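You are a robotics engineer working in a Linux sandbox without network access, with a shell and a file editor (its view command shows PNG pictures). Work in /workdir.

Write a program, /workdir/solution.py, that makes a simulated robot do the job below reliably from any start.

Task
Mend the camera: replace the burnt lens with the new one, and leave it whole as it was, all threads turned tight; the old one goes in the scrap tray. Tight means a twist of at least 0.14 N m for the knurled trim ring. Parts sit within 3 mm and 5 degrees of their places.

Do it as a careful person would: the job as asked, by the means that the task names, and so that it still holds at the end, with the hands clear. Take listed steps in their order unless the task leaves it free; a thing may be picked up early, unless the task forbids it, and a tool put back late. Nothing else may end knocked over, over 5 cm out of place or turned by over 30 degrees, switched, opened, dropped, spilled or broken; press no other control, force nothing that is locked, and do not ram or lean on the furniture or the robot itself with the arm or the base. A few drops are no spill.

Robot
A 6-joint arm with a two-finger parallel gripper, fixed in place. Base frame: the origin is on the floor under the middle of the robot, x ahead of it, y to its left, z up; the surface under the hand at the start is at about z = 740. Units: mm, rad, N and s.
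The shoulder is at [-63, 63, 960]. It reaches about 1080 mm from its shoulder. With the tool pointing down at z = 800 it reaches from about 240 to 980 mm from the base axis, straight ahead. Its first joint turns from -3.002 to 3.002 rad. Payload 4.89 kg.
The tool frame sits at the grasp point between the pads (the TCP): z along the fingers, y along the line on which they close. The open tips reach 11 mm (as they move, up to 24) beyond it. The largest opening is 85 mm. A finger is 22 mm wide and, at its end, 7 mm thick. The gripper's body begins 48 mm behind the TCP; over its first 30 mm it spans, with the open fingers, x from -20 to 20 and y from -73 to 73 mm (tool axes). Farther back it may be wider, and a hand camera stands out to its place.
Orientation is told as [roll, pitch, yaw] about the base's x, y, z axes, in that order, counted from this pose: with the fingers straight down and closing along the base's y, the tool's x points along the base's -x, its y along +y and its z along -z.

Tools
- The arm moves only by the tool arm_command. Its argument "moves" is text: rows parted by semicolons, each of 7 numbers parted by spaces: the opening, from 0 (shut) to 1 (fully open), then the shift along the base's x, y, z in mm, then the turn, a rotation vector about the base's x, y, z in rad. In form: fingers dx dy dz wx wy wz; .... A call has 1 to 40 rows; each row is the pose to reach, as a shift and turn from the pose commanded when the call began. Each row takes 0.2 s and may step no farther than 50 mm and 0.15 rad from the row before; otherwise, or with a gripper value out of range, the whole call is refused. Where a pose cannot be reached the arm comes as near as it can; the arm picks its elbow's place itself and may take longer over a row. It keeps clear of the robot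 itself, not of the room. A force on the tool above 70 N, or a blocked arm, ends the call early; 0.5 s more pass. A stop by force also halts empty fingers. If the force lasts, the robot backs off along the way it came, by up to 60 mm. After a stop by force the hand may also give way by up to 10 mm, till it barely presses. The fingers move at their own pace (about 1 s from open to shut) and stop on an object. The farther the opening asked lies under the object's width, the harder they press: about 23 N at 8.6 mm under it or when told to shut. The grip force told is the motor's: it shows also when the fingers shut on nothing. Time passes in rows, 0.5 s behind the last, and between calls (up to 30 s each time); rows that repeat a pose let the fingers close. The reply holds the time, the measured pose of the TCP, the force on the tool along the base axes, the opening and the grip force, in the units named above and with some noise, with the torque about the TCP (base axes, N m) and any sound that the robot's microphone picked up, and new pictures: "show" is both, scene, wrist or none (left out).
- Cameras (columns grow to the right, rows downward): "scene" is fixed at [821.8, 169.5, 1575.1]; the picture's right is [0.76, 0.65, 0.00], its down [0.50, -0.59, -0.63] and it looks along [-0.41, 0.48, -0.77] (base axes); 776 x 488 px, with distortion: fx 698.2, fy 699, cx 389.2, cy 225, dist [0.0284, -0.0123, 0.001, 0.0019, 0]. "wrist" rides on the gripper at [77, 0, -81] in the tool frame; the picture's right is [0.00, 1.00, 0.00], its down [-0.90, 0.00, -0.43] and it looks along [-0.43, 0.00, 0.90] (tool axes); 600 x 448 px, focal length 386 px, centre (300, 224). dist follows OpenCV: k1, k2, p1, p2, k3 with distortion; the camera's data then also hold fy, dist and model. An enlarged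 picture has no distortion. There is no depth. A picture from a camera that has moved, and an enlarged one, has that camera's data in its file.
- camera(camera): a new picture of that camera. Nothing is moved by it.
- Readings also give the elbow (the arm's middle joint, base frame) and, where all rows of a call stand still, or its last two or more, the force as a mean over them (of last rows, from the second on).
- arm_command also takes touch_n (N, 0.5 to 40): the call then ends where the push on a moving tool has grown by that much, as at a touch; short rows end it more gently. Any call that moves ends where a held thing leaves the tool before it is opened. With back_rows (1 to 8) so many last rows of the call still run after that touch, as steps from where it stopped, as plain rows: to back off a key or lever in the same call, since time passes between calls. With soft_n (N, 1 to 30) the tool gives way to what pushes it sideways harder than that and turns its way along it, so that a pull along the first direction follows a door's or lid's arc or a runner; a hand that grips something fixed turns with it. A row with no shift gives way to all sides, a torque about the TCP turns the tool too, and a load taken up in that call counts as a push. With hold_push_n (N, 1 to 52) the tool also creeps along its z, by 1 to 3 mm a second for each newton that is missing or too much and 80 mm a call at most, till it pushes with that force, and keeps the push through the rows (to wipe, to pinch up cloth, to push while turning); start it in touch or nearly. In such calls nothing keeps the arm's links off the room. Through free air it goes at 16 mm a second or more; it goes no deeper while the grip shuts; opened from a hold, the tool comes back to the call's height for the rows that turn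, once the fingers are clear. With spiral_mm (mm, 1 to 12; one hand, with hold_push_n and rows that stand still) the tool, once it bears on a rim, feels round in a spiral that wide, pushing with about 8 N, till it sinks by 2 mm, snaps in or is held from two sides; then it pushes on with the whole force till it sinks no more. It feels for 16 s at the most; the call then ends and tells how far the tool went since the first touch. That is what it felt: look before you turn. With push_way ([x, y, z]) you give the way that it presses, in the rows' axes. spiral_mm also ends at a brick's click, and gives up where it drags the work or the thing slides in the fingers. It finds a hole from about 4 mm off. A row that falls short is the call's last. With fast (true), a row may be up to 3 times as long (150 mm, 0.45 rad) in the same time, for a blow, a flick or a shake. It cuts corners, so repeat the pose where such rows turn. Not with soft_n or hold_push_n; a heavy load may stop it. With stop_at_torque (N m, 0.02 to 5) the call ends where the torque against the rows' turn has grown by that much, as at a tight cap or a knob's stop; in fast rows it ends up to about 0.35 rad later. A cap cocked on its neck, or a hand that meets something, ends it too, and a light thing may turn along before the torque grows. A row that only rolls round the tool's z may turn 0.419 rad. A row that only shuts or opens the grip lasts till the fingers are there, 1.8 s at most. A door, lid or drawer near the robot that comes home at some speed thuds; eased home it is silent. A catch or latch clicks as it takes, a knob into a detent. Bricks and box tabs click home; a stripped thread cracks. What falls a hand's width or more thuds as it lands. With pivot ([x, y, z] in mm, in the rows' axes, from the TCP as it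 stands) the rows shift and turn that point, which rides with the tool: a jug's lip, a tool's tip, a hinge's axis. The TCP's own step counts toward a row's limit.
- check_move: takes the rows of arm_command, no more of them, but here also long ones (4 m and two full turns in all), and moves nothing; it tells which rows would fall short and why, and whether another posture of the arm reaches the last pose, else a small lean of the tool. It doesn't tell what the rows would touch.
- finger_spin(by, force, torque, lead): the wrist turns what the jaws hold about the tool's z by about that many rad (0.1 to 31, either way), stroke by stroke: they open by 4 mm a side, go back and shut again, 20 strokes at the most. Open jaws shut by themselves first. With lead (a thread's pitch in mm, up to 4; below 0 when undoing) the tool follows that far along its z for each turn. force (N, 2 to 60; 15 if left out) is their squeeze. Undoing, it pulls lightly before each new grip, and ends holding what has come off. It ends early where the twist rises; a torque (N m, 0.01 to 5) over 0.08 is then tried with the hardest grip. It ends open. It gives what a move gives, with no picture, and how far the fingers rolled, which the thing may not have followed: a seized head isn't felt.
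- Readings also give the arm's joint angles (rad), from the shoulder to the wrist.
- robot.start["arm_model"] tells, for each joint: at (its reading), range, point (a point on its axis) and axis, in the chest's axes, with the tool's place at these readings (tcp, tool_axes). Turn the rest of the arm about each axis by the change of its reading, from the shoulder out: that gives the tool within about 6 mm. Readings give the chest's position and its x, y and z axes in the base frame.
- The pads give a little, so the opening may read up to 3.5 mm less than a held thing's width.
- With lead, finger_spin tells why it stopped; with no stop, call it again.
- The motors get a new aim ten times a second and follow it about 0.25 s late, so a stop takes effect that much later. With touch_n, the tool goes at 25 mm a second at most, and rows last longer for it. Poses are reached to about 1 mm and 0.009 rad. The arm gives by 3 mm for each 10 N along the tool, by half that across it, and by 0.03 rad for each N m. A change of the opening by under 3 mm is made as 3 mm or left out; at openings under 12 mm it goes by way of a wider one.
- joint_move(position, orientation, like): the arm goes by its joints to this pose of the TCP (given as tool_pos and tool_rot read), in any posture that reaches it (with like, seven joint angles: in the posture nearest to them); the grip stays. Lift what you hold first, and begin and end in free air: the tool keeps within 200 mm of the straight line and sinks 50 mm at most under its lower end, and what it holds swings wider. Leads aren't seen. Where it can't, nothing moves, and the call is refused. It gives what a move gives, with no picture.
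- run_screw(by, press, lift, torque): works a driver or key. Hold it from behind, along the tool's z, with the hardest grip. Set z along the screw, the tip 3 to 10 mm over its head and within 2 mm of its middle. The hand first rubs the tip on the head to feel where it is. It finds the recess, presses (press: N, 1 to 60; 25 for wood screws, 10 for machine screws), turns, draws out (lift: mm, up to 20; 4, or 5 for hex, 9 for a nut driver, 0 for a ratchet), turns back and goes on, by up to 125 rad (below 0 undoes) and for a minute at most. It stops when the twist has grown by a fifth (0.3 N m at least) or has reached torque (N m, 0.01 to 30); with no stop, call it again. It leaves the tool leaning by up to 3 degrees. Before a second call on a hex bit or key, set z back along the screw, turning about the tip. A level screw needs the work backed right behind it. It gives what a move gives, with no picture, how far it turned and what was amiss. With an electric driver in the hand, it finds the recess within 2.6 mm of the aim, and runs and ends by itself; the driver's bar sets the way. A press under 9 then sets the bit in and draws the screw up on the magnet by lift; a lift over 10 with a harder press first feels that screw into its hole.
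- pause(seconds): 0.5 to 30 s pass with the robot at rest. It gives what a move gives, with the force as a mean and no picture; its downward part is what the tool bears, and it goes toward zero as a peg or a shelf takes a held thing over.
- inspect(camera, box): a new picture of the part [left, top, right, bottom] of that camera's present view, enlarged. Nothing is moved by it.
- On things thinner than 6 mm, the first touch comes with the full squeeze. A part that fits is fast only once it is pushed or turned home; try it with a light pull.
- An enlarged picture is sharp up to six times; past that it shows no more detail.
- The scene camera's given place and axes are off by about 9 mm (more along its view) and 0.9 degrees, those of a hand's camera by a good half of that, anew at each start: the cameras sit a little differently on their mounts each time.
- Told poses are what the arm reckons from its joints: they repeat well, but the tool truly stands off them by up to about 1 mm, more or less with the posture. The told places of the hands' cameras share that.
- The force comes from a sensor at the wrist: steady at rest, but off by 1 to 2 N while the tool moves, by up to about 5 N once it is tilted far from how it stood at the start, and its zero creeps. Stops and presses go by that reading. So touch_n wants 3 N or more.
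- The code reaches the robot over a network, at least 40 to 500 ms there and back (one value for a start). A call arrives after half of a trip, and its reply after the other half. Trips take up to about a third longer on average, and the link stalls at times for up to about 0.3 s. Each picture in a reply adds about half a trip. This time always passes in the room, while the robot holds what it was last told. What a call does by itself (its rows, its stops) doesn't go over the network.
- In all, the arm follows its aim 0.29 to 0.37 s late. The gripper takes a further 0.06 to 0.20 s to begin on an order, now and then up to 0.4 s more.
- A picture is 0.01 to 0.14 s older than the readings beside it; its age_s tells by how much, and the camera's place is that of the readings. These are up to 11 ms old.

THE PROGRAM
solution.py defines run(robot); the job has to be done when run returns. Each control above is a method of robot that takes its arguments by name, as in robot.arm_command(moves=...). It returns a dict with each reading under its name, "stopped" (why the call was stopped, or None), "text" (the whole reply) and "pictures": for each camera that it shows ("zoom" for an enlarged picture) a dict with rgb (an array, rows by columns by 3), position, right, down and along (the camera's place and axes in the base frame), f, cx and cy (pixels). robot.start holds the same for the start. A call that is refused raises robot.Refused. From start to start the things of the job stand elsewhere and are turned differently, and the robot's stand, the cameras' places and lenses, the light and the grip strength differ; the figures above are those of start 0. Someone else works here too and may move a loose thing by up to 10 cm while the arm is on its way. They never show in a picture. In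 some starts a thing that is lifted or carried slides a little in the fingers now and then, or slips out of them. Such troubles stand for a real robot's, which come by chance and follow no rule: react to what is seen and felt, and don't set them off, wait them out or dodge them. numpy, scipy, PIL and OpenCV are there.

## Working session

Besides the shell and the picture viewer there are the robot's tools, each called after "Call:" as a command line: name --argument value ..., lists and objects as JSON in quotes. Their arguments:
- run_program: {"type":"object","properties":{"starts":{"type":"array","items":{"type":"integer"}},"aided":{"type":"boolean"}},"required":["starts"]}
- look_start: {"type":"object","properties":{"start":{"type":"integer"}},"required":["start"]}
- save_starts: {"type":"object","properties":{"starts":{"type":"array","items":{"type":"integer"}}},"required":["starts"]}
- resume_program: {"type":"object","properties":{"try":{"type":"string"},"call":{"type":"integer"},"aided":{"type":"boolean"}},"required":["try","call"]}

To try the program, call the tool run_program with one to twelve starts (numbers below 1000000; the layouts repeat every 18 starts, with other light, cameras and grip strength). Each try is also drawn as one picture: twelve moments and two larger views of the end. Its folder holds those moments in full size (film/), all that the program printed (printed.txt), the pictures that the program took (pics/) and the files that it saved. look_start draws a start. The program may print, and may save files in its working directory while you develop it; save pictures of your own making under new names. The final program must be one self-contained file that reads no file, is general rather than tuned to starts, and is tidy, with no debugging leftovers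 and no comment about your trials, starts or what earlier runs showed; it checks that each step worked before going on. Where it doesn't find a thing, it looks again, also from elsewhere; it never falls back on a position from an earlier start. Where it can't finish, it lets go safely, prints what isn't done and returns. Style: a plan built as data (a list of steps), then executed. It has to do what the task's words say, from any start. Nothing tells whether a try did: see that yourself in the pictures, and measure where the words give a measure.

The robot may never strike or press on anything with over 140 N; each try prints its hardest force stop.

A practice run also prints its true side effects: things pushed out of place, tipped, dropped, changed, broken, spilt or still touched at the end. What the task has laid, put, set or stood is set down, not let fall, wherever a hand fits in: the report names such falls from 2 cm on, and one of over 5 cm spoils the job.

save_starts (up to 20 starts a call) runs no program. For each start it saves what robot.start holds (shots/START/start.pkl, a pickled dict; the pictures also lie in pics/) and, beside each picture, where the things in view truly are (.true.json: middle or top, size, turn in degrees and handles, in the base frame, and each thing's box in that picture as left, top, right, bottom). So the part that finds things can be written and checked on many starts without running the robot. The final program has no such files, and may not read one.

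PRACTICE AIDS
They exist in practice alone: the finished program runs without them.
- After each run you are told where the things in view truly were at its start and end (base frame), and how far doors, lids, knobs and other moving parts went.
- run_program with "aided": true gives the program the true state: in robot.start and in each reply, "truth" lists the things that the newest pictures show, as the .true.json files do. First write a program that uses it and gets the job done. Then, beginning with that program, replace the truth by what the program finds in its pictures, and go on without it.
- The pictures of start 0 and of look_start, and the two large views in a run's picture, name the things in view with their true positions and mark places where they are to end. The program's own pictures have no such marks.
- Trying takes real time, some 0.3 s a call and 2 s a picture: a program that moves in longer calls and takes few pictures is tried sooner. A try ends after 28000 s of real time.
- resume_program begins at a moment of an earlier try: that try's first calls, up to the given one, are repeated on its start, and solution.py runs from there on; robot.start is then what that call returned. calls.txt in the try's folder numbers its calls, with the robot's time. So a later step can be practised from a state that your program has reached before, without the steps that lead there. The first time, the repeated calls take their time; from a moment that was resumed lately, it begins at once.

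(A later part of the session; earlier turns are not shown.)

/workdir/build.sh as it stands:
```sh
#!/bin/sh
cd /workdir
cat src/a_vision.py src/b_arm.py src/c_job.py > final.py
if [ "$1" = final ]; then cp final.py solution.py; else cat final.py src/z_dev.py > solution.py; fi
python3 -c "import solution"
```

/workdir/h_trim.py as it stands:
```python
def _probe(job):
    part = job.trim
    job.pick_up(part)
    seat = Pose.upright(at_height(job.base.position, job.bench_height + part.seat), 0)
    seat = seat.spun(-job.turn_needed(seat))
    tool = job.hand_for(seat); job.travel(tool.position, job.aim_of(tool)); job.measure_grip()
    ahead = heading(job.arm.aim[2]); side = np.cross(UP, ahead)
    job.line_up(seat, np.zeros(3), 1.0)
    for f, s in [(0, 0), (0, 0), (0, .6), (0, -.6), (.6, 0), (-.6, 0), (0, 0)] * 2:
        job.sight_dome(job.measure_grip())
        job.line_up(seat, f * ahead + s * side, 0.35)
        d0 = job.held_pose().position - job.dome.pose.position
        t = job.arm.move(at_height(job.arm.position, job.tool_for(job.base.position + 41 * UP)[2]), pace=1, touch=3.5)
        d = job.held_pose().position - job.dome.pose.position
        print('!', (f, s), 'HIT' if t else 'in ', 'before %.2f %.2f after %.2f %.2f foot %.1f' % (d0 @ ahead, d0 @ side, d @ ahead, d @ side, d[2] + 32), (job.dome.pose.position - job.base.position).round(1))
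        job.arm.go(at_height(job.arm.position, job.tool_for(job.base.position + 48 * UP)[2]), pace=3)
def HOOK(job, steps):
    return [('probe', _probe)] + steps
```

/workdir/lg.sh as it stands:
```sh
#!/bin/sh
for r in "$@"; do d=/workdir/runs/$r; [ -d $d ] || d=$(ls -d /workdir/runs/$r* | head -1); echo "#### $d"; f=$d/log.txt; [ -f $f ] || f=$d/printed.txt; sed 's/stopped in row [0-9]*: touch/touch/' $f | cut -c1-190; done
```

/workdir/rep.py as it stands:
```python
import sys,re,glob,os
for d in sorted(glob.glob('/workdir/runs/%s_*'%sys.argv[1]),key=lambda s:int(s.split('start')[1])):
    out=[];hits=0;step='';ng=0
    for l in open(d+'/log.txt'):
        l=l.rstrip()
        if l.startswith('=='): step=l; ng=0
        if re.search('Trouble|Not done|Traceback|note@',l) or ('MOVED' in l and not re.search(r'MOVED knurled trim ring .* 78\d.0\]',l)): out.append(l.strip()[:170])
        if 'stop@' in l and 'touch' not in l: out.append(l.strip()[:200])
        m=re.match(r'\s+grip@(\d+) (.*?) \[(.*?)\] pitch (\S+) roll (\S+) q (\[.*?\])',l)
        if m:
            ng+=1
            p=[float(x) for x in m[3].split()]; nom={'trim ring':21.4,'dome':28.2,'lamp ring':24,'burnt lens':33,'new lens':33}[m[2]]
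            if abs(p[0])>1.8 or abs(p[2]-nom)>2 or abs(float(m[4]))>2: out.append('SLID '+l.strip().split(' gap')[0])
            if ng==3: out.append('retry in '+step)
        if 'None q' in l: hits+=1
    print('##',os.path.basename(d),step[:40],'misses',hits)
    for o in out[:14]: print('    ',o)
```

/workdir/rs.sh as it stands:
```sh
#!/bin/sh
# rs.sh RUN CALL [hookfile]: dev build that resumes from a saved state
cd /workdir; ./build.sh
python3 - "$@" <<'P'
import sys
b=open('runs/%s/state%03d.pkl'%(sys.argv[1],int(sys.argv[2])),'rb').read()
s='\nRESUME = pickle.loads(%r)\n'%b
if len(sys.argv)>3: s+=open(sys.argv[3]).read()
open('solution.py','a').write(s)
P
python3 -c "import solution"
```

Call:
resume_program --try "023_start24" --call 227 --aided true

```text
start 24: the program ran to its end; ended at 671 s after 131 calls; force stops 0; side effects: none; picture: runs/031_start24/film.png
truly, at the start (base frame, mm): new lens middle [487.0, 571.0, 752.0], turned -121.0 degrees; lamp ring middle [560.0, 660.0, 776.0], turned 0.0 degrees; clear dome middle [560.0, 660.0, 792.0], turned 0.0 degrees; knurled trim ring middle [560.0, 660.0, 774.0], turned 0.0 degrees; burnt lens middle [560.0, 660.0, 778.0], turned 0.0 degrees; wdc scrap top [390.0, 710.0, 744.0], turned 0.0 degrees; keypad board middle [210.0, 590.0, 764.0], turned 0.0 degrees; switch plate middle [210.0, 670.0, 756.0], turned 0.0 degrees; plate holder middle [210.0, 670.0, 747.0], turned 0.0 degrees
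truly, at the end (base frame, mm): new lens middle [560.0, 660.0, 778.0], turned -180.0 degrees; lamp ring middle [560.0, 660.0, 776.0], turned 0.0 degrees; clear dome middle [560.0, 660.0, 792.0], turned -1.0 degrees; knurled trim ring middle [560.0, 660.0, 774.0], turned -1.0 degrees; burnt lens middle [390.0, 711.0, 756.0], turned 0.0 degrees; wdc scrap top [390.0, 710.0, 744.0], turned 0.0 degrees; scrap tray middle [390.0, 710.0, 753.0], turned 0.0 degrees; keypad board middle [210.0, 590.0, 764.0], turned 0.0 degrees; switch plate middle [210.0, 670.0, 756.0], turned 0.0 degrees; plate holder middle [210.0, 670.0, 747.0], turned 0.0 degrees; camera parts holder middle [745.0, 680.0, 743.0], turned 0.0 degrees; leaflet middle [672.0, 922.0, 873.0], turned 2.0 degrees
! (0, 0) in  before 0.05 -0.19 after -0.02 -0.11 foot 41.2 [ 1.3 -0.3 32.1]
! (0, 0) in  before 0.21 0.06 after 0.28 0.12 foot 41.4 [ 1.3 -0.3 32. ]
! (0, 0.6) in  before 0.06 -0.21 after 0.28 -0.15 foot 41.5 [ 1.3 -0.4 32. ]
! (0, -0.6) in  before 0.11 -0.82 after 0.19 -0.76 foot 40.7 [ 1.3 -0.4 32.1]
! (0.6, 0) in  before 0.35 -0.17 after 0.76 -0.35 foot 40.8 [ 1.4 -0.3 32.1]
! (-0.6, 0) in  before -0.44 -0.31 after -0.28 -0.18 foot 40.9 [ 1.1 -0.5 32. ]
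! (0, 0) in  before -0.16 -0.12 after 0.07 0.07 foot 40.6 [ 1.5 -0.2 32.1]
! (0, 0) in  before 0.08 -0.06 after -0.35 -0.02 foot 41.3 [ 1.5 -0.2 32.1]
! (0, 0) in  before 0.05 0.12 after 0.13 0.19 foot 40.9 [ 1.4 -0.2 32.1]
! (0, 0.6) in  before 0.23 0.41 after 0.50 0.25 foot 40.8 [ 1.5 -0.3 32.1]
! (0, -0.6) in  before -0.11 -0.42 after -0.02 -0.21 foot 41.5 [ 1.5 -0.3 32.1]
! (0.6, 0) in  before 0.61 -0.11 after 0.73 -0.26 foot 41.4 [ 1.5 -0.4 32.2]
! (-0.6, 0) in  before -0.87 0.09 after -0.89 -0.05 foot 40.8 [ 1.5 -0.2 32.1]
! (0, 0) in  before 0.05 0.05 after 0.48 0.16 foot 40.7 [ 1.3 -0.4 32. ]
The camera is mended.
```

```bash
cd /workdir && ./lg.sh 031_start24 | tail -22; ./rs.sh 023_start23 225 h_trim.py
```

```text
   dome@81 True [ 1.28 -0.39 32.03] [0.88]  TRUE [561.0, 659.0] foot 772.0 yaw -1.0 tilt 0
   lined@83 True ahead 0.05 side 0.05 foot 48.1
! (0, 0) in  before 0.05 0.05 after 0.48 0.16 foot 40.7 [ 1.3 -0.4 32. ]
== put the trim ring back @85 t=544 cpu=11
   grip@87 trim ring [-0.09 0.16 20.41] pitch -0.3 roll -0.2 q [0.9, 0.9] gap 58.3 <561.6 660.5 789.4 y-140 t0.0>  TRUE [561.0, 660.0] foot 789.0 yaw -1.0 tilt 0
   grip@90 trim ring [0.19 0.51 20.41] pitch -0.3 roll -0.2 q [0.92, 0.92] gap 58.3 <559.7 660.4 825.0 y-140 t0.0>  TRUE [560.0, 660.0] foot 825.0 yaw 0.0 tilt 0
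   lined@93 True ahead 0.44 side -0.50 foot 48.8
   grip@94 trim ring [0.32 0.27 20.41] pitch -0.3 roll -0.2 q [0.9, 0.9] gap 58.3 <562.1 659.7 789.0 y-140 t0.0>  TRUE [562.0, 659.0] foot 789.0 yaw 0.0 tilt 0
   dome@94 True [ 1.27 -0.34 32.1 ] [0.88]  TRUE [561.0, 659.0] foot 772.0 yaw -1.0 tilt 0
   lined@95 True ahead 0.22 side 0.08 foot 48.5
   stop@99 touch [560.3, 660.5, 794.8] [0.6, 0.1, 1.3] 58.3
   release@99 trim ring [-0.1  0.1 34.2]
   check_mounted@102 trim ring <560.1 660.0 770.2 y-140 t0.2> q [0.86, 0.6]  TRUE [560.0, 660.0] foot 770.0 yaw 0.0 tilt 0
== turn the trim ring tight @102 t=569 cpu=13
   check_mounted@106 trim ring <560.1 660.2 770.5 y-140 t0.1> q [0.82, 0.6]  TRUE [560.0, 660.0] foot 770.0 yaw 0.0 tilt 0
   spin {'by': 20, 'force': 20, 'lead': 1.5, 'torque': 0.35} the twist at the wrist rose to the torque asked for [560.7, 660.3, 789.5] [-0.014, -0.004, 0.494] 12.654 72.8
   check_mounted@123 trim ring <560.0 660.1 767.5 y-141 t0.1> q [0.81, 0.81]  TRUE [560.0, 660.0] foot 767.0 yaw -1.0 tilt 0
== see that the burnt lens is still in the tray @123 t=662 cpu=13
   examine@128 scrap tray <389.9 710.1 740.2 y-0 t0.1> q [0.74]  TRUE [390.0, 710.0] foot 0 yaw 0.0 tilt None
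   examine@129 burnt lens <389.7 711.1 744.5 y0 t0.2> q [0.67, 0.91]  TRUE [390.0, 711.0] foot 744.0 yaw 0.0 tilt 0
== take the hand away @129 t=667 cpu=15
The camera is mended.
```

Call:
resume_program --try "023_start23" --call 225 --aided true

```text
start 23: the program ran to its end; ended at 806 s after 142 calls; force stops 0; side effects: none; picture: runs/032_start23/film.png
truly, at the start (base frame, mm): new lens middle [482.0, 611.0, 752.0], turned 90.0 degrees; lamp ring middle [560.0, 710.0, 776.0], turned 0.0 degrees; clear dome middle [560.0, 710.0, 792.0], turned 0.0 degrees; knurled trim ring middle [560.0, 710.0, 774.0], turned 0.0 degrees; burnt lens middle [560.0, 710.0, 778.0], turned 0.0 degrees; wdc scrap top [381.0, 677.0, 744.0], turned 14.0 degrees; keypad board middle [210.0, 640.0, 764.0], turned 0.0 degrees; switch plate middle [210.0, 720.0, 756.0], turned 0.0 degrees; scrap tray middle [381.0, 677.0, 753.0], turned 14.0 degrees; plate holder middle [210.0, 720.0, 747.0], turned 0.0 degrees; keypad case middle [30.0, 700.0, 750.0], turned 0.0 degrees; volume knob middle [210.0, 795.0, 753.0], turned 0.0 degrees
truly, at the end (base frame, mm): new lens middle [560.0, 710.0, 778.0], turned 90.0 degrees; lamp ring middle [560.0, 711.0, 776.0], turned 0.0 degrees; clear dome middle [560.0, 711.0, 792.0], turned -1.0 degrees; knurled trim ring middle [560.0, 710.0, 774.0], turned -2.0 degrees; burnt lens middle [382.0, 677.0, 756.0], turned 0.0 degrees; wdc scrap top [381.0, 677.0, 744.0], turned 14.0 degrees; scrap tray middle [381.0, 677.0, 753.0], turned 14.0 degrees; keypad board middle [210.0, 640.0, 764.0], turned 0.0 degrees; switch plate middle [210.0, 720.0, 756.0], turned 0.0 degrees; plate holder middle [210.0, 720.0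, 747.0], turned 0.0 degrees; camera parts holder middle [745.0, 730.0, 743.0], turned 0.0 degrees; volume knob middle [210.0, 795.0, 753.0], turned 0.0 degrees; leaflet middle [631.0, 965.0, 873.0], turned 0.0 degrees
! (0, 0) in  before -0.07 0.20 after -0.09 0.06 foot 40.9 [ 0.   1.1 32.1]
! (0, 0) in  before -0.30 0.11 after -0.27 0.39 foot 40.8 [ 0.   1.1 32.1]
! (0, 0.6) in  before -0.34 0.58 after -0.50 0.45 foot 40.6 [ 0.2  1.4 32.1]
! (0, -0.6) in  before 0.01 -0.41 after -0.16 -0.68 foot 40.8 [ 0.3  1.3 32. ]
! (0.6, 0) in  before 0.49 -0.03 after 0.55 -0.10 foot 41.7 [ 0.3  1.4 32.1]
! (-0.6, 0) in  before -0.78 0.02 after -0.57 0.07 foot 40.4 [ 0.3  1.4 32.1]
! (0, 0) in  before -0.02 -0.12 after 0.13 0.00 foot 41.1 [ 0.   1.3 32. ]
! (0, 0) in  before -0.01 0.02 after -0.43 0.07 foot 41.2 [ 0.4  1.7 32. ]
! (0, 0) in  before -0.13 0.00 after -0.12 0.14 foot 41.2 [ 0.4  1.7 32.1]
! (0, 0.6) HIT before -0.16 0.83 after -0.02 0.81 foot 43.3 [ 0.4  1.6 32.1]
! (0, -0.6) HIT before 0.11 -1.20 after 0.10 -1.34 foot 44.2 [ 0.3  1.7 32.1]
! (0.6, 0) in  before 0.43 -0.01 after 0.47 -0.22 foot 41.2 [ 0.3  1.6 32.1]
! (-0.6, 0) in  before -0.45 -0.57 after -0.57 -0.41 foot 40.6 [ 0.3  2.  32. ]
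! (0, 0) in  before -0.05 0.04 after -0.35 -0.07 foot 40.9 [ 0.3  2.1 32. ]
The camera is mended.
```

```bash
cd /workdir && ./build.sh
```

```text
(no output)
```

Call:
run_program --starts '[30,31,32,33,34,35,36,37,38,39,40,41]' --aided true

```text
start 30: the program ran to its end; ended at 623 s after 290 calls; force stops 0; side effects: none; picture: runs/033_start30/film.png
truly, at the start (base frame, mm): new lens middle [448.0, 565.0, 752.0], turned -166.0 degrees; lamp ring middle [610.0, 660.0, 776.0], turned 0.0 degrees; clear dome middle [610.0, 660.0, 792.0], turned 0.0 degrees; knurled trim ring middle [610.0, 660.0, 774.0], turned 0.0 degrees; burnt lens middle [610.0, 660.0, 778.0], turned 0.0 degrees; wdc scrap top [440.0, 710.0, 744.0], turned 0.0 degrees; keypad case middle [80.0, 650.0, 750.0], turned 0.0 degrees
truly, at the end (base frame, mm): new lens middle [610.0, 660.0, 778.0], turned 180.0 degrees; lamp ring middle [610.0, 660.0, 776.0], turned 0.0 degrees; clear dome middle [611.0, 660.0, 792.0], turned -1.0 degrees; knurled trim ring middle [610.0, 660.0, 774.0], turned -2.0 degrees; burnt lens middle [441.0, 710.0, 756.0], turned 0.0 degrees; wdc scrap top [440.0, 710.0, 744.0], turned 0.0 degrees; scrap tray middle [440.0, 710.0, 753.0], turned 0.0 degrees; keypad board middle [260.0, 590.0, 764.0], turned 0.0 degrees; switch plate middle [260.0, 670.0, 756.0], turned 0.0 degrees; plate holder middle [260.0, 670.0, 747.0], turned 0.0 degrees; camera parts holder middle [795.0, 680.0, 743.0], turned 0.0 degrees; leaflet middle [597.0, 937.0, 873.0], turned -4.0 degrees
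The camera is mended.

start 31: the program ran to its end; ended at 569 s after 283 calls; force stops 0; side effects: none; picture: runs/033_start31/film.png
truly, at the start (base frame, mm): new lens middle [478.0, 511.0, 752.0], turned -144.0 degrees; lamp ring middle [610.0, 660.0, 776.0], turned 0.0 degrees; clear dome middle [610.0, 660.0, 792.0], turned 0.0 degrees; knurled trim ring middle [610.0, 660.0, 774.0], turned 0.0 degrees; burnt lens middle [610.0, 660.0, 778.0], turned 0.0 degrees; wdc scrap top [443.0, 630.0, 744.0], turned 88.0 degrees
truly, at the end (base frame, mm): new lens middle [610.0, 660.0, 778.0], turned -180.0 degrees; lamp ring middle [610.0, 660.0, 776.0], turned 0.0 degrees; clear dome middle [610.0, 660.0, 792.0], turned -17.0 degrees; knurled trim ring middle [610.0, 660.0, 774.0], turned -12.0 degrees; burnt lens middle [443.0, 630.0, 756.0], turned 15.0 degrees; wdc scrap top [443.0, 630.0, 744.0], turned 88.0 degrees; scrap tray middle [443.0, 630.0, 753.0], turned 88.0 degrees; keypad board middle [260.0, 590.0, 764.0], turned 0.0 degrees; switch plate middle [260.0, 670.0, 756.0], turned 0.0 degrees; plate holder middle [260.0, 670.0, 747.0], turned 0.0 degrees; volume knob middle [260.0, 745.0, 753.0], turned 0.0 degrees; camera parts holder middle [795.0, 680.0, 743.0], turned 0.0 degrees; leaflet middle [701.0, 927.0, 873.0], turned -2.0 degrees
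The camera is mended.

start 32: the program ran to its end; ended at 579 s after 289 calls; force stops 0; side effects: none; picture: runs/033_start32/film.png
truly, at the start (base frame, mm): new lens middle [456.0, 645.0, 752.0], turned -51.0 degrees; lamp ring middle [560.0, 760.0, 776.0], turned 0.0 degrees; clear dome middle [560.0, 760.0, 792.0], turned 0.0 degrees; knurled trim ring middle [560.0, 760.0, 774.0], turned 0.0 degrees; burnt lens middle [560.0, 760.0, 778.0], turned 0.0 degrees; wdc scrap top [390.0, 810.0, 744.0], turned 0.0 degrees
truly, at the end (base frame, mm): new lens middle [560.0, 760.0, 778.0], turned -90.0 degrees; lamp ring middle [560.0, 759.0, 776.0], turned 0.0 degrees; clear dome middle [560.0, 760.0, 792.0], turned -1.0 degrees; knurled trim ring middle [560.0, 760.0, 774.0], turned 0.0 degrees; burnt lens middle [389.0, 811.0, 756.0], turned 0.0 degrees; wdc scrap top [390.0, 810.0, 744.0], turned 0.0 degrees; scrap tray middle [390.0, 810.0, 753.0], turned 0.0 degrees; keypad board middle [210.0, 690.0, 764.0], turned 0.0 degrees; switch plate middle [210.0, 770.0, 756.0], turned 0.0 degrees; plate holder middle [210.0, 770.0, 747.0], turned 0.0 degrees; camera parts holder middle [745.0, 780.0, 743.0], turned 0.0 degrees; volume knob middle [210.0, 845.0, 753.0], turned 0.0 degrees; leaflet middle [475.0, 1032.0, 873.0], turned 5.0 degrees
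The camera is mended.

start 33: the program ran to its end; ended at 588 s after 272 calls; force stops 0; side effects: none; picture: runs/033_start33/film.png
truly, at the start (base frame, mm): new lens middle [517.0, 519.0, 752.0], turned 6.0 degrees; lamp ring middle [610.0, 660.0, 776.0], turned 0.0 degrees; clear dome middle [610.0, 660.0, 792.0], turned 0.0 degrees; knurled trim ring middle [610.0, 660.0, 774.0], turned 0.0 degrees; burnt lens middle [610.0, 660.0, 778.0], turned 0.0 degrees; wdc scrap top [468.0, 677.0, 744.0], turned -88.0 degrees
truly, at the end (base frame, mm): new lens middle [610.0, 660.0, 778.0], turned 0.0 degrees; lamp ring middle [610.0, 660.0, 776.0], turned 0.0 degrees; clear dome middle [610.0, 659.0, 792.0], turned 0.0 degrees; knurled trim ring middle [610.0, 660.0, 774.0], turned -1.0 degrees; burnt lens middle [468.0, 677.0, 756.0], turned 0.0 degrees; wdc scrap top [468.0, 677.0, 744.0], turned -88.0 degrees; scrap tray middle [468.0, 677.0, 753.0], turned -88.0 degrees; keypad board middle [260.0, 590.0, 764.0], turned 0.0 degrees; switch plate middle [260.0, 670.0, 756.0], turned 0.0 degrees; plate holder middle [260.0, 670.0, 747.0], turned 0.0 degrees; volume knob middle [260.0, 745.0, 753.0], turned 0.0 degrees; camera parts holder middle [795.0, 680.0, 743.0], turned 0.0 degrees
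The camera is mended.

start 34: the program ran to its end; ended at 611 s after 286 calls; force stops 0; side effects: none; picture: runs/033_start34/film.png
truly, at the start (base frame, mm): new lens middle [728.0, 528.0, 752.0], turned -138.0 degrees; lamp ring middle [660.0, 660.0, 776.0], turned 0.0 degrees; clear dome middle [660.0, 660.0, 792.0], turned 0.0 degrees; knurled trim ring middle [660.0, 660.0, 774.0], turned 0.0 degrees; burnt lens middle [660.0, 660.0, 778.0], turned 0.0 degrees; wdc scrap top [503.0, 694.0, 744.0], turned -62.0 degrees; keypad board middle [310.0, 590.0, 764.0], turned 0.0 degrees; switch plate middle [310.0, 670.0, 756.0], turned 0.0 degrees; plate holder middle [310.0, 670.0, 747.0], turned 0.0 degrees; keypad case middle [130.0, 650.0, 750.0], turned 0.0 degrees; volume knob middle [310.0, 745.0, 753.0], turned 0.0 degrees; scrap tray middle [503.0, 694.0, 753.0], turned -62.0 degrees; leaflet middle [130.0, 949.0, 873.0], turned 0.0 degrees
truly, at the end (base frame, mm): new lens middle [660.0, 660.0, 778.0], turned 180.0 degrees; lamp ring middle [660.0, 660.0, 776.0], turned 0.0 degrees; clear dome middle [660.0, 660.0, 792.0], turned -4.0 degrees; knurled trim ring middle [660.0, 660.0, 774.0], turned -13.0 degrees; burnt lens middle [507.0, 695.0, 756.0], turned 15.0 degrees; wdc scrap top [503.0, 694.0, 744.0], turned -62.0 degrees; scrap tray middle [503.0, 694.0, 753.0], turned -62.0 degrees; keypad board middle [310.0, 590.0, 764.0], turned 0.0 degrees; switch plate middle [310.0, 670.0, 756.0], turned 0.0 degrees; plate holder middle [310.0, 670.0, 747.0], turned 0.0 degrees; volume knob middle [310.0, 745.0, 753.0], turned 0.0 degrees; camera parts holder middle [845.0, 680.0, 743.0], turned 0.0 degrees; leaflet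 middle [662.0, 934.0, 873.0], turned 1.0 degrees
The camera is mended.

start 35: the program ran to its end; ended at 534 s after 273 calls; force stops 0; side effects: none; picture: runs/033_start35/film.png
truly, at the start (base frame, mm): new lens middle [353.0, 602.0, 752.0], turned -106.0 degrees; lamp ring middle [510.0, 660.0, 776.0], turned 0.0 degrees; clear dome middle [510.0, 660.0, 792.0], turned 0.0 degrees; knurled trim ring middle [510.0, 660.0, 774.0], turned 0.0 degrees; burnt lens middle [510.0, 660.0, 778.0], turned 0.0 degrees; wdc scrap top [340.0, 710.0, 744.0], turned 0.0 degrees; keypad board middle [160.0, 590.0, 764.0], turned 0.0 degrees; switch plate middle [160.0, 670.0, 756.0], turned 0.0 degrees; plate holder middle [160.0, 670.0, 747.0], turned 0.0 degrees; scrap tray middle [340.0, 710.0, 753.0], turned 0.0 degrees; volume knob middle [160.0, 745.0, 753.0], turned 0.0 degrees; keypad case middle [-20.0, 650.0, 750.0], turned 0.0 degrees
truly, at the end (base frame, mm): new lens middle [510.0, 660.0, 778.0], turned -90.0 degrees; lamp ring middle [510.0, 660.0, 776.0], turned 0.0 degrees; clear dome middle [510.0, 660.0, 792.0], turned -1.0 degrees; knurled trim ring middle [510.0, 660.0, 774.0], turned -2.0 degrees; burnt lens middle [340.0, 711.0, 756.0], turned 0.0 degrees; wdc scrap top [340.0, 710.0, 744.0], turned 0.0 degrees; scrap tray middle [340.0, 710.0, 753.0], turned 0.0 degrees; keypad board middle [160.0, 590.0, 764.0], turned 0.0 degrees; switch plate middle [160.0, 670.0, 756.0], turned 0.0 degrees; plate holder middle [160.0, 670.0, 747.0], turned 0.0 degrees; camera parts holder middle [695.0, 680.0, 743.0], turned 0.0 degrees; volume knob middle [160.0, 745.0, 753.0], turned 0.0 degrees; leaflet middle [531.0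, 939.0, 873.0], turned -1.0 degrees
The camera is mended.

start 36: the program ran to its end; ended at 595 s after 288 calls; force stops 0; side effects: none; picture: runs/033_start36/film.png
truly, at the start (base frame, mm): new lens middle [515.0, 496.0, 752.0], turned -35.0 degrees; lamp ring middle [610.0, 660.0, 776.0], turned 0.0 degrees; clear dome middle [610.0, 660.0, 792.0], turned 0.0 degrees; knurled trim ring middle [610.0, 660.0, 774.0], turned 0.0 degrees; burnt lens middle [610.0, 660.0, 778.0], turned 0.0 degrees; wdc scrap top [440.0, 710.0, 744.0], turned 0.0 degrees
truly, at the end (base frame, mm): new lens middle [610.0, 660.0, 778.0], turned -90.0 degrees; lamp ring middle [610.0, 660.0, 776.0], turned 0.0 degrees; clear dome middle [610.0, 660.0, 792.0], turned -1.0 degrees; knurled trim ring middle [610.0, 660.0, 774.0], turned -5.0 degrees; burnt lens middle [441.0, 711.0, 756.0], turned 15.0 degrees; wdc scrap top [440.0, 710.0, 744.0], turned 0.0 degrees; scrap tray middle [440.0, 710.0, 753.0], turned 0.0 degrees; keypad board middle [260.0, 590.0, 764.0], turned 0.0 degrees; switch plate middle [260.0, 670.0, 756.0], turned 0.0 degrees; plate holder middle [260.0, 670.0, 747.0], turned 0.0 degrees; volume knob middle [260.0, 745.0, 753.0], turned 0.0 degrees; camera parts holder middle [795.0, 680.0, 743.0], turned 0.0 degrees; leaflet middle [569.0, 926.0, 873.0], turned -6.0 degrees
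The camera is mended.

start 37: the program ran to its end; ended at 622 s after 297 calls; force stops 0; side effects: none; picture: runs/033_start37/film.png
truly, at the start (base frame, mm): new lens middle [495.0, 491.0, 752.0], turned -85.0 degrees; lamp ring middle [510.0, 660.0, 776.0], turned 0.0 degrees; clear dome middle [510.0, 660.0, 792.0], turned 0.0 degrees; knurled trim ring middle [510.0, 660.0, 774.0], turned 0.0 degrees; burnt lens middle [510.0, 660.0, 778.0], turned 0.0 degrees; wdc scrap top [340.0, 710.0, 744.0], turned 0.0 degrees; keypad board middle [160.0, 590.0, 764.0], turned 0.0 degrees; switch plate middle [160.0, 670.0, 756.0], turned 0.0 degrees; plate holder middle [160.0, 670.0, 747.0], turned 0.0 degrees; keypad case middle [-20.0, 650.0, 750.0], turned 0.0 degrees; volume knob middle [160.0, 745.0, 753.0], turned 0.0 degrees; scrap tray middle [340.0, 710.0, 753.0], turned 0.0 degrees
truly, at the end (base frame, mm): new lens middle [510.0, 660.0, 778.0], turned -90.0 degrees; lamp ring middle [511.0, 660.0, 776.0], turned 0.0 degrees; clear dome middle [510.0, 660.0, 792.0], turned 4.0 degrees; knurled trim ring middle [510.0, 660.0, 774.0], turned 0.0 degrees; burnt lens middle [339.0, 710.0, 756.0], turned 0.0 degrees; wdc scrap top [340.0, 710.0, 744.0], turned 0.0 degrees; scrap tray middle [340.0, 710.0, 753.0], turned 0.0 degrees; keypad board middle [160.0, 590.0, 764.0], turned 0.0 degrees; switch plate middle [160.0, 670.0, 756.0], turned 0.0 degrees; plate holder middle [160.0, 670.0, 747.0], turned 0.0 degrees; camera parts holder middle [695.0, 680.0, 743.0], turned 0.0 degrees; volume knob middle [160.0, 745.0, 753.0], turned 0.0 degrees; leaflet middle [573.0, 938.0, 873.0], turned -2.0 degrees
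The camera is mended.

start 38: the program ran to its end; ended at 539 s after 273 calls; force stops 0; side effects: none; picture: runs/033_start38/film.png
truly, at the start (base frame, mm): new lens middle [490.0, 611.0, 752.0], turned -134.0 degrees; lamp ring middle [510.0, 710.0, 776.0], turned 0.0 degrees; clear dome middle [510.0, 710.0, 792.0], turned 0.0 degrees; knurled trim ring middle [510.0, 710.0, 774.0], turned 0.0 degrees; burnt lens middle [510.0, 710.0, 778.0], turned 0.0 degrees; wdc scrap top [373.0, 632.0, 744.0], turned 163.0 degrees; scrap tray middle [373.0, 632.0, 753.0], turned 163.0 degrees; keypad board middle [160.0, 640.0, 764.0], turned 0.0 degrees; switch plate middle [160.0, 720.0, 756.0], turned 0.0 degrees; plate holder middle [160.0, 720.0, 747.0], turned 0.0 degrees; volume knob middle [160.0, 795.0, 753.0], turned 0.0 degrees
truly, at the end (base frame, mm): new lens middle [510.0, 710.0, 778.0], turned 180.0 degrees; lamp ring middle [510.0, 710.0, 776.0], turned 0.0 degrees; clear dome middle [510.0, 710.0, 792.0], turned 0.0 degrees; knurled trim ring middle [510.0, 710.0, 774.0], turned -1.0 degrees; burnt lens middle [373.0, 631.0, 756.0], turned 0.0 degrees; wdc scrap top [373.0, 632.0, 744.0], turned 163.0 degrees; scrap tray middle [373.0, 632.0, 753.0], turned 163.0 degrees; keypad board middle [160.0, 640.0, 764.0], turned 0.0 degrees; switch plate middle [160.0, 720.0, 756.0], turned 0.0 degrees; plate holder middle [160.0, 720.0, 747.0], turned 0.0 degrees; camera parts holder middle [695.0, 730.0, 743.0], turned 0.0 degrees; volume knob middle [160.0, 795.0, 753.0], turned 0.0 degrees; leaflet middle [569.0, 976.0, 873.0], turned -1.0 degrees
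The camera is mended.

start 39: the program ran to its end; ended at 563 s after 283 calls; force stops 0; side effects: none; picture: runs/033_start39/film.png
truly, at the start (base frame, mm): new lens middle [723.0, 554.0, 752.0], turned -93.0 degrees; lamp ring middle [660.0, 660.0, 776.0], turned 0.0 degrees; clear dome middle [660.0, 660.0, 792.0], turned 0.0 degrees; knurled trim ring middle [660.0, 660.0, 774.0], turned 0.0 degrees; burnt lens middle [660.0, 660.0, 778.0], turned 0.0 degrees; wdc scrap top [567.0, 510.0, 744.0], turned -9.0 degrees; keypad case middle [130.0, 650.0, 750.0], turned 0.0 degrees; keypad board middle [310.0, 590.0, 764.0], turned 0.0 degrees; switch plate middle [310.0, 670.0, 756.0], turned 0.0 degrees; plate holder middle [310.0, 670.0, 747.0], turned 0.0 degrees; volume knob middle [310.0, 745.0, 753.0], turned 0.0 degrees
truly, at the end (base frame, mm): new lens middle [660.0, 660.0, 778.0], turned -90.0 degrees; lamp ring middle [660.0, 660.0, 776.0], turned 0.0 degrees; clear dome middle [660.0, 659.0, 792.0], turned 0.0 degrees; knurled trim ring middle [660.0, 660.0, 774.0], turned -1.0 degrees; burnt lens middle [567.0, 512.0, 756.0], turned 0.0 degrees; wdc scrap top [567.0, 510.0, 744.0], turned -9.0 degrees; scrap tray middle [567.0, 510.0, 753.0], turned -9.0 degrees; keypad board middle [310.0, 590.0, 764.0], turned 0.0 degrees; switch plate middle [310.0, 670.0, 756.0], turned 0.0 degrees; plate holder middle [310.0, 670.0, 747.0], turned 0.0 degrees; volume knob middle [310.0, 745.0, 753.0], turned 0.0 degrees; camera parts holder middle [845.0, 680.0, 743.0], turned 0.0 degrees; leaflet middle [727.0, 933.0, 873.0], turned 3.0 degrees
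The camera is mended.

start 40: the program ran to its end; ended at 652 s after 292 calls; force stops 0; side effects: none; picture: runs/033_start40/film.png
truly, at the start (base frame, mm): new lens middle [480.0, 579.0, 752.0], turned -25.0 degrees; lamp ring middle [610.0, 660.0, 776.0], turned 0.0 degrees; clear dome middle [610.0, 660.0, 792.0], turned 0.0 degrees; knurled trim ring middle [610.0, 660.0, 774.0], turned 0.0 degrees; burnt lens middle [610.0, 660.0, 778.0], turned 0.0 degrees; wdc scrap top [440.0, 710.0, 744.0], turned 0.0 degrees; keypad board middle [260.0, 590.0, 764.0], turned 0.0 degrees; switch plate middle [260.0, 670.0, 756.0], turned 0.0 degrees; plate holder middle [260.0, 670.0, 747.0], turned 0.0 degrees; scrap tray middle [440.0, 710.0, 753.0], turned 0.0 degrees; volume knob middle [260.0, 745.0, 753.0], turned 0.0 degrees; keypad case middle [80.0, 650.0, 750.0], turned 0.0 degrees
truly, at the end (base frame, mm): new lens middle [610.0, 660.0, 778.0], turned 0.0 degrees; lamp ring middle [610.0, 659.0, 776.0], turned 1.0 degrees; clear dome middle [610.0, 660.0, 792.0], turned -5.0 degrees; knurled trim ring middle [610.0, 660.0, 774.0], turned -1.0 degrees; burnt lens middle [441.0, 711.0, 756.0], turned 0.0 degrees; wdc scrap top [440.0, 710.0, 744.0], turned 0.0 degrees; scrap tray middle [440.0, 710.0, 753.0], turned 0.0 degrees; keypad board middle [260.0, 590.0, 764.0], turned 0.0 degrees; switch plate middle [260.0, 670.0, 756.0], turned 0.0 degrees; plate holder middle [260.0, 670.0, 747.0], turned 0.0 degrees; volume knob middle [260.0, 745.0, 753.0], turned 0.0 degrees; camera parts holder middle [795.0, 680.0, 743.0], turned 0.0 degrees; leaflet middle [646.0, 931.0, 873.0], turned -2.0 degrees
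The camera is mended.

start 41: the program ran to its end; ended at 594 s after 283 calls; force stops 0; side effects: none; picture: runs/033_start41/film.png
truly, at the start (base frame, mm): new lens middle [482.0, 611.0, 752.0], turned 90.0 degrees; lamp ring middle [560.0, 710.0, 776.0], turned 0.0 degrees; clear dome middle [560.0, 710.0, 792.0], turned 0.0 degrees; knurled trim ring middle [560.0, 710.0, 774.0], turned 0.0 degrees; burnt lens middle [560.0, 710.0, 778.0], turned 0.0 degrees; wdc scrap top [381.0, 677.0, 744.0], turned 14.0 degrees; keypad case middle [30.0, 700.0, 750.0], turned 0.0 degrees; keypad board middle [210.0, 640.0, 764.0], turned 0.0 degrees
truly, at the end (base frame, mm): new lens middle [560.0, 710.0, 778.0], turned 90.0 degrees; lamp ring middle [560.0, 710.0, 776.0], turned 0.0 degrees; clear dome middle [560.0, 710.0, 792.0], turned -1.0 degrees; knurled trim ring middle [560.0, 710.0, 774.0], turned -1.0 degrees; burnt lens middle [378.0, 671.0, 756.0], turned 0.0 degrees; wdc scrap top [381.0, 677.0, 744.0], turned 14.0 degrees; scrap tray middle [381.0, 677.0, 753.0], turned 14.0 degrees; switch plate middle [210.0, 720.0, 756.0], turned 0.0 degrees; plate holder middle [210.0, 720.0, 747.0], turned 0.0 degrees; camera parts holder middle [745.0, 730.0, 743.0], turned 0.0 degrees; leaflet middle [631.0, 965.0, 873.0], turned 0.0 degrees
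The camera is mended.
```

```bash
cd /workdir && python3 rep.py 033; cp final.py good_033.py; for d in runs/033_*; do echo "## $d"; grep -E 'release@|spin' $d/log.txt | tail -6 | cut -c1-170; done
```

```text
## 033_start30 == take the hand away @288 t=618 cpu=34 misses 1
     MOVED new lens [448.0, 565.0, 752.0] -> [406.0, 503.0, 752.0] -170.0 0 call 154
     retry in == put the new lens in @151 t=329 cpu=23
     retry in == put the lamp ring back @182 t=380 cpu=27
     retry in == put the dome back @210 t=428 cpu=28
     retry in == put the trim ring back @240 t=479 cpu=30
## 033_start31 == take the hand away @281 t=565 cpu=37 misses 3
     retry in == put the new lens in @160 t=322 cpu=29
     retry in == put the lamp ring back @180 t=352 cpu=30
     retry in == put the dome back @210 t=399 cpu=32
     retry in == put the trim ring back @236 t=439 cpu=33
## 033_start32 == take the hand away @287 t=575 cpu=38 misses 1
     retry in == put the new lens in @144 t=296 cpu=26
     MOVED lamp ring [656.0, 597.0, 744.0] -> [728.0, 598.0, 744.0] 2.0 0 call 171
     retry in == put the lamp ring back @165 t=327 cpu=27
     retry in == put the dome back @203 t=384 cpu=32
     retry in == put the trim ring back @227 t=421 cpu=33
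## 033_start33 == take the hand away @270 t=583 cpu=35 misses 0
     retry in == put the new lens in @149 t=325 cpu=26
     retry in == put the lamp ring back @169 t=357 cpu=27
     retry in == put the dome back @195 t=400 cpu=29
     retry in == put the trim ring back @223 t=447 cpu=30
## 033_start34 == take the hand away @284 t=606 cpu=39 misses 1
     retry in == put the new lens in @150 t=325 cpu=27
     MOVED lamp ring [684.0, 456.0, 744.0] -> [604.0, 449.0, 744.0] 0.0 0 call 181
     retry in == put the lamp ring back @175 t=366 cpu=28
     retry in == put the dome back @212 t=428 cpu=33
     retry in == put the trim ring back @237 t=470 cpu=34
## 033_start35 == take the hand away @271 t=530 cpu=33 misses 0
     retry in == put the new lens in @143 t=282 cpu=25
     retry in == put the lamp ring back @166 t=316 cpu=26
     retry in == put the dome back @195 t=359 cpu=27
     retry in == put the trim ring back @225 t=404 cpu=29
## 033_start36 == take the hand away @286 t=590 cpu=30 misses 0
     retry in == put the new lens in @148 t=308 cpu=21
     retry in == put the lamp ring back @174 t=350 cpu=22
     retry in == put the dome back @206 t=403 cpu=24
     retry in == put the trim ring back @238 t=455 cpu=25
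## 033_start37 == take the hand away @295 t=617 cpu=31 misses 0
     retry in == put the new lens in @148 t=315 cpu=23
     retry in == put the lamp ring back @174 t=358 cpu=24
     retry in == put the dome back @206 t=412 cpu=25
     retry in == put the trim ring back @237 t=464 cpu=26
## 033_start38 == take the hand away @271 t=536 cpu=31 misses 0
     retry in == put the new lens in @145 t=289 cpu=23
     retry in == put the lamp ring back @169 t=324 cpu=24
     retry in == put the dome back @197 t=367 cpu=25
     retry in == put the trim ring back @221 t=402 cpu=26
## 033_start39 == take the hand away @281 t=559 cpu=32 misses 0
     retry in == put the new lens in @144 t=291 cpu=24
     retry in == put the lamp ring back @169 t=329 cpu=25
     retry in == put the dome back @200 t=376 cpu=26
     retry in == put the trim ring back @230 t=423 cpu=27
## 033_start40 == take the hand away @290 t=646 cpu=38 misses 1
     retry in == put the new lens in @145 t=332 cpu=27
     MOVED lamp ring [700.0, 477.0, 744.0] -> [670.0, 429.0, 744.0] -1.0 0 call 173
     retry in == put the lamp ring back @167 t=370 cpu=28
     retry in == put the dome back @208 t=444 cpu=32
     retry in == put the trim ring back @241 t=504 cpu=33
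## 033_start41 == take the hand away @281 t=590 cpu=33 misses 0
     retry in == put the new lens in @146 t=310 cpu=25
     retry in == put the lamp ring back @174 t=355 cpu=26
     retry in == put the dome back @203 t=403 cpu=27
     retry in == put the trim ring back @237 t=460 cpu=29
## runs/033_start30
   release@131 burnt lens [-169.1   50.6    3.7]
   release@179 new lens [ 0.1  0.2 25.8]
   release@207 lamp ring [ 0.5 -0.  31.7]
   release@237 dome [ 0.3 -0.1 32.1]
   release@266 trim ring [-0.3 -0.1 29.8]
   spin {'by': 20, 'force': 20, 'lead': 1.5, 'torque': 0.35} the twist at the wrist rose to the torque asked for [610.4, 659.4, 789.2] [0.009, -0.012, 0.48] 12.671 73.7
## runs/033_start31
   release@140 burnt lens [-166.8  -30.     3.9]
   release@177 new lens [ 0.2  0.1 25.9]
   release@207 lamp ring [ 0.6  0.5 32.2]
   release@233 dome [-0.2 -0.2 31.9]
   release@258 trim ring [ 0.2  0.9 31.6]
   spin {'by': 20, 'force': 20, 'lead': 1.5, 'torque': 0.35} the twist at the wrist rose to the torque asked for [610.5, 659.9, 788.3] [0.012, -0.002, 0.517] 12.654 72.8
## runs/033_start32
   release@124 burnt lens [-170.2   51.7    4.2]
   release@162 new lens [ 0.3  0.3 26.1]
   release@200 lamp ring [-0.2 -0.2 31.9]
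   release@224 dome [ 0.2 -0.3 31.8]
   release@258 trim ring [-0.4  0.3 29.3]
   spin {'by': 20, 'force': 20, 'lead': 1.5, 'torque': 0.35} the twist at the wrist rose to the torque asked for [560.4, 760.1, 788.4] [0.002, -0.017, 0.625] 12.654 72.5
## runs/033_start33
   release@129 burnt lens [-141.5   17.7    3.9]
   release@166 new lens [ 0.1 -0.  25.8]
   release@192 lamp ring [ 0.1  0.7 32.2]
   release@220 dome [-0.2 -0.7 31.8]
   release@246 trim ring [ 0.  -0.1 30.2]
   spin {'by': 20, 'force': 20, 'lead': 1.5, 'torque': 0.35} the twist at the wrist rose to the torque asked for [610.9, 659.9, 790.6] [0.004, -0.012, 0.534] 12.654 73.2
## runs/033_start34
   release@130 burnt lens [-153.8   35.6    3.8]
   release@172 new lens [ 0.1  0.  25.7]
   release@209 lamp ring [ 0.1  0.  31.9]
   release@234 dome [ 1.  -0.2 32.1]
   release@262 trim ring [ 0.8  0.4 31.4]
   spin {'by': 20, 'force': 20, 'lead': 1.5, 'torque': 0.35} the twist at the wrist rose to the torque asked for [661.4, 660.0, 789.5] [0.005, -0.007, 0.429] 12.671 72.8
## runs/033_start35
   release@123 burnt lens [-169.9   51.5    3.9]
   release@163 new lens [-0.   0.1 25.9]
   release@192 lamp ring [ 0.5  0.3 31.9]
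   release@222 dome [-0.3  0.1 32.3]
   release@249 trim ring [-0.  -0.3 34.3]
   spin {'by': 20, 'force': 20, 'lead': 1.5, 'torque': 0.35} the twist at the wrist rose to the torque asked for [510.2, 660.1, 789.0] [0.0, 0.014, 0.581] 12.706 73.2
## runs/033_start36
   release@128 burnt lens [-169.5   50.7    3.5]
   release@171 new lens [-0.4 -0.6 25.9]
   release@203 lamp ring [-0.3  0.6 31.9]
   release@235 dome [ 0.3  0.6 32.1]
   release@264 trim ring [-0.  -0.2 29.7]
   spin {'by': 20, 'force': 20, 'lead': 1.5, 'torque': 0.35} the twist at the wrist rose to the torque asked for [609.9, 660.1, 788.9] [0.009, -0.005, 0.473] 12.636 73.3
## runs/033_start37
   release@128 burnt lens [-170.4   50.4    3.9]
   release@171 new lens [ 0.  0. 26.]
   release@203 lamp ring [ 0.4 -0.7 32.4]
   release@234 dome [ 0.2 -0.5 32. ]
   release@270 trim ring [ 0.2  0.  29.9]
   spin {'by': 20, 'force': 20, 'lead': 1.5, 'torque': 0.35} the twist at the wrist rose to the torque asked for [510.3, 660.0, 790.0] [-0.002, -0.012, 0.653] 12.706 72.8
## runs/033_start38
   release@125 burnt lens [-137.1  -78.4    3.6]
   release@166 new lens [-0.2  0.5 26.1]
   release@194 lamp ring [ 0.2 -0.5 32.1]
   release@218 dome [-0.2  0.2 32.1]
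   release@248 trim ring [-0.2 -0.5 30.1]
   spin {'by': 20, 'force': 20, 'lead': 1.5, 'torque': 0.35} the twist at the wrist rose to the torque asked for [509.7, 709.4, 787.0] [-0.009, -0.009, 0.59] 12.654 72.4
## runs/033_start39
   release@124 burnt lens [ -93.2 -147.8    3.9]
   release@166 new lens [-0.2  0.  25.9]
   release@197 lamp ring [-0.1  0.4 32. ]
   release@227 dome [-0.5 -0.5 31.9]
   release@259 trim ring [ 0.5 -0.5 29.8]
   spin {'by': 20, 'force': 20, 'lead': 1.5, 'torque': 0.35} the twist at the wrist rose to the torque asked for [659.9, 659.6, 788.1] [0.009, 0.005, 0.544] 12.811 73.3
## runs/033_start40
   release@125 burnt lens [-169.2   51.     4.2]
   release@164 new lens [ 0.4  0.6 25.9]
   release@205 lamp ring [ 0.1 -0.8 32.3]
   release@238 dome [ 0.1 -0.2 31.9]
   release@265 trim ring [-0.5 -0.1 30. ]
   spin {'by': 20, 'force': 20, 'lead': 1.5, 'torque': 0.35} the twist at the wrist rose to the torque asked for [610.3, 659.8, 788.2] [-0.012, 0.007, 0.461] 12.357 73.0
## runs/033_start41
   release@126 burnt lens [-181.9  -38.8    3.8]
   release@171 new lens [ 0.2  0.2 26.2]
   release@200 lamp ring [-0.3  0.5 31.9]
   release@234 dome [-0.   0.2 32. ]
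   release@258 trim ring [-0.6 -0.3 30. ]
   spin {'by': 20, 'force': 20, 'lead': 1.5, 'torque': 0.35} the twist at the wrist rose to the torque asked for [560.3, 710.4, 789.9] [0.003, -0.004, 0.558] 12.689 73.1
```

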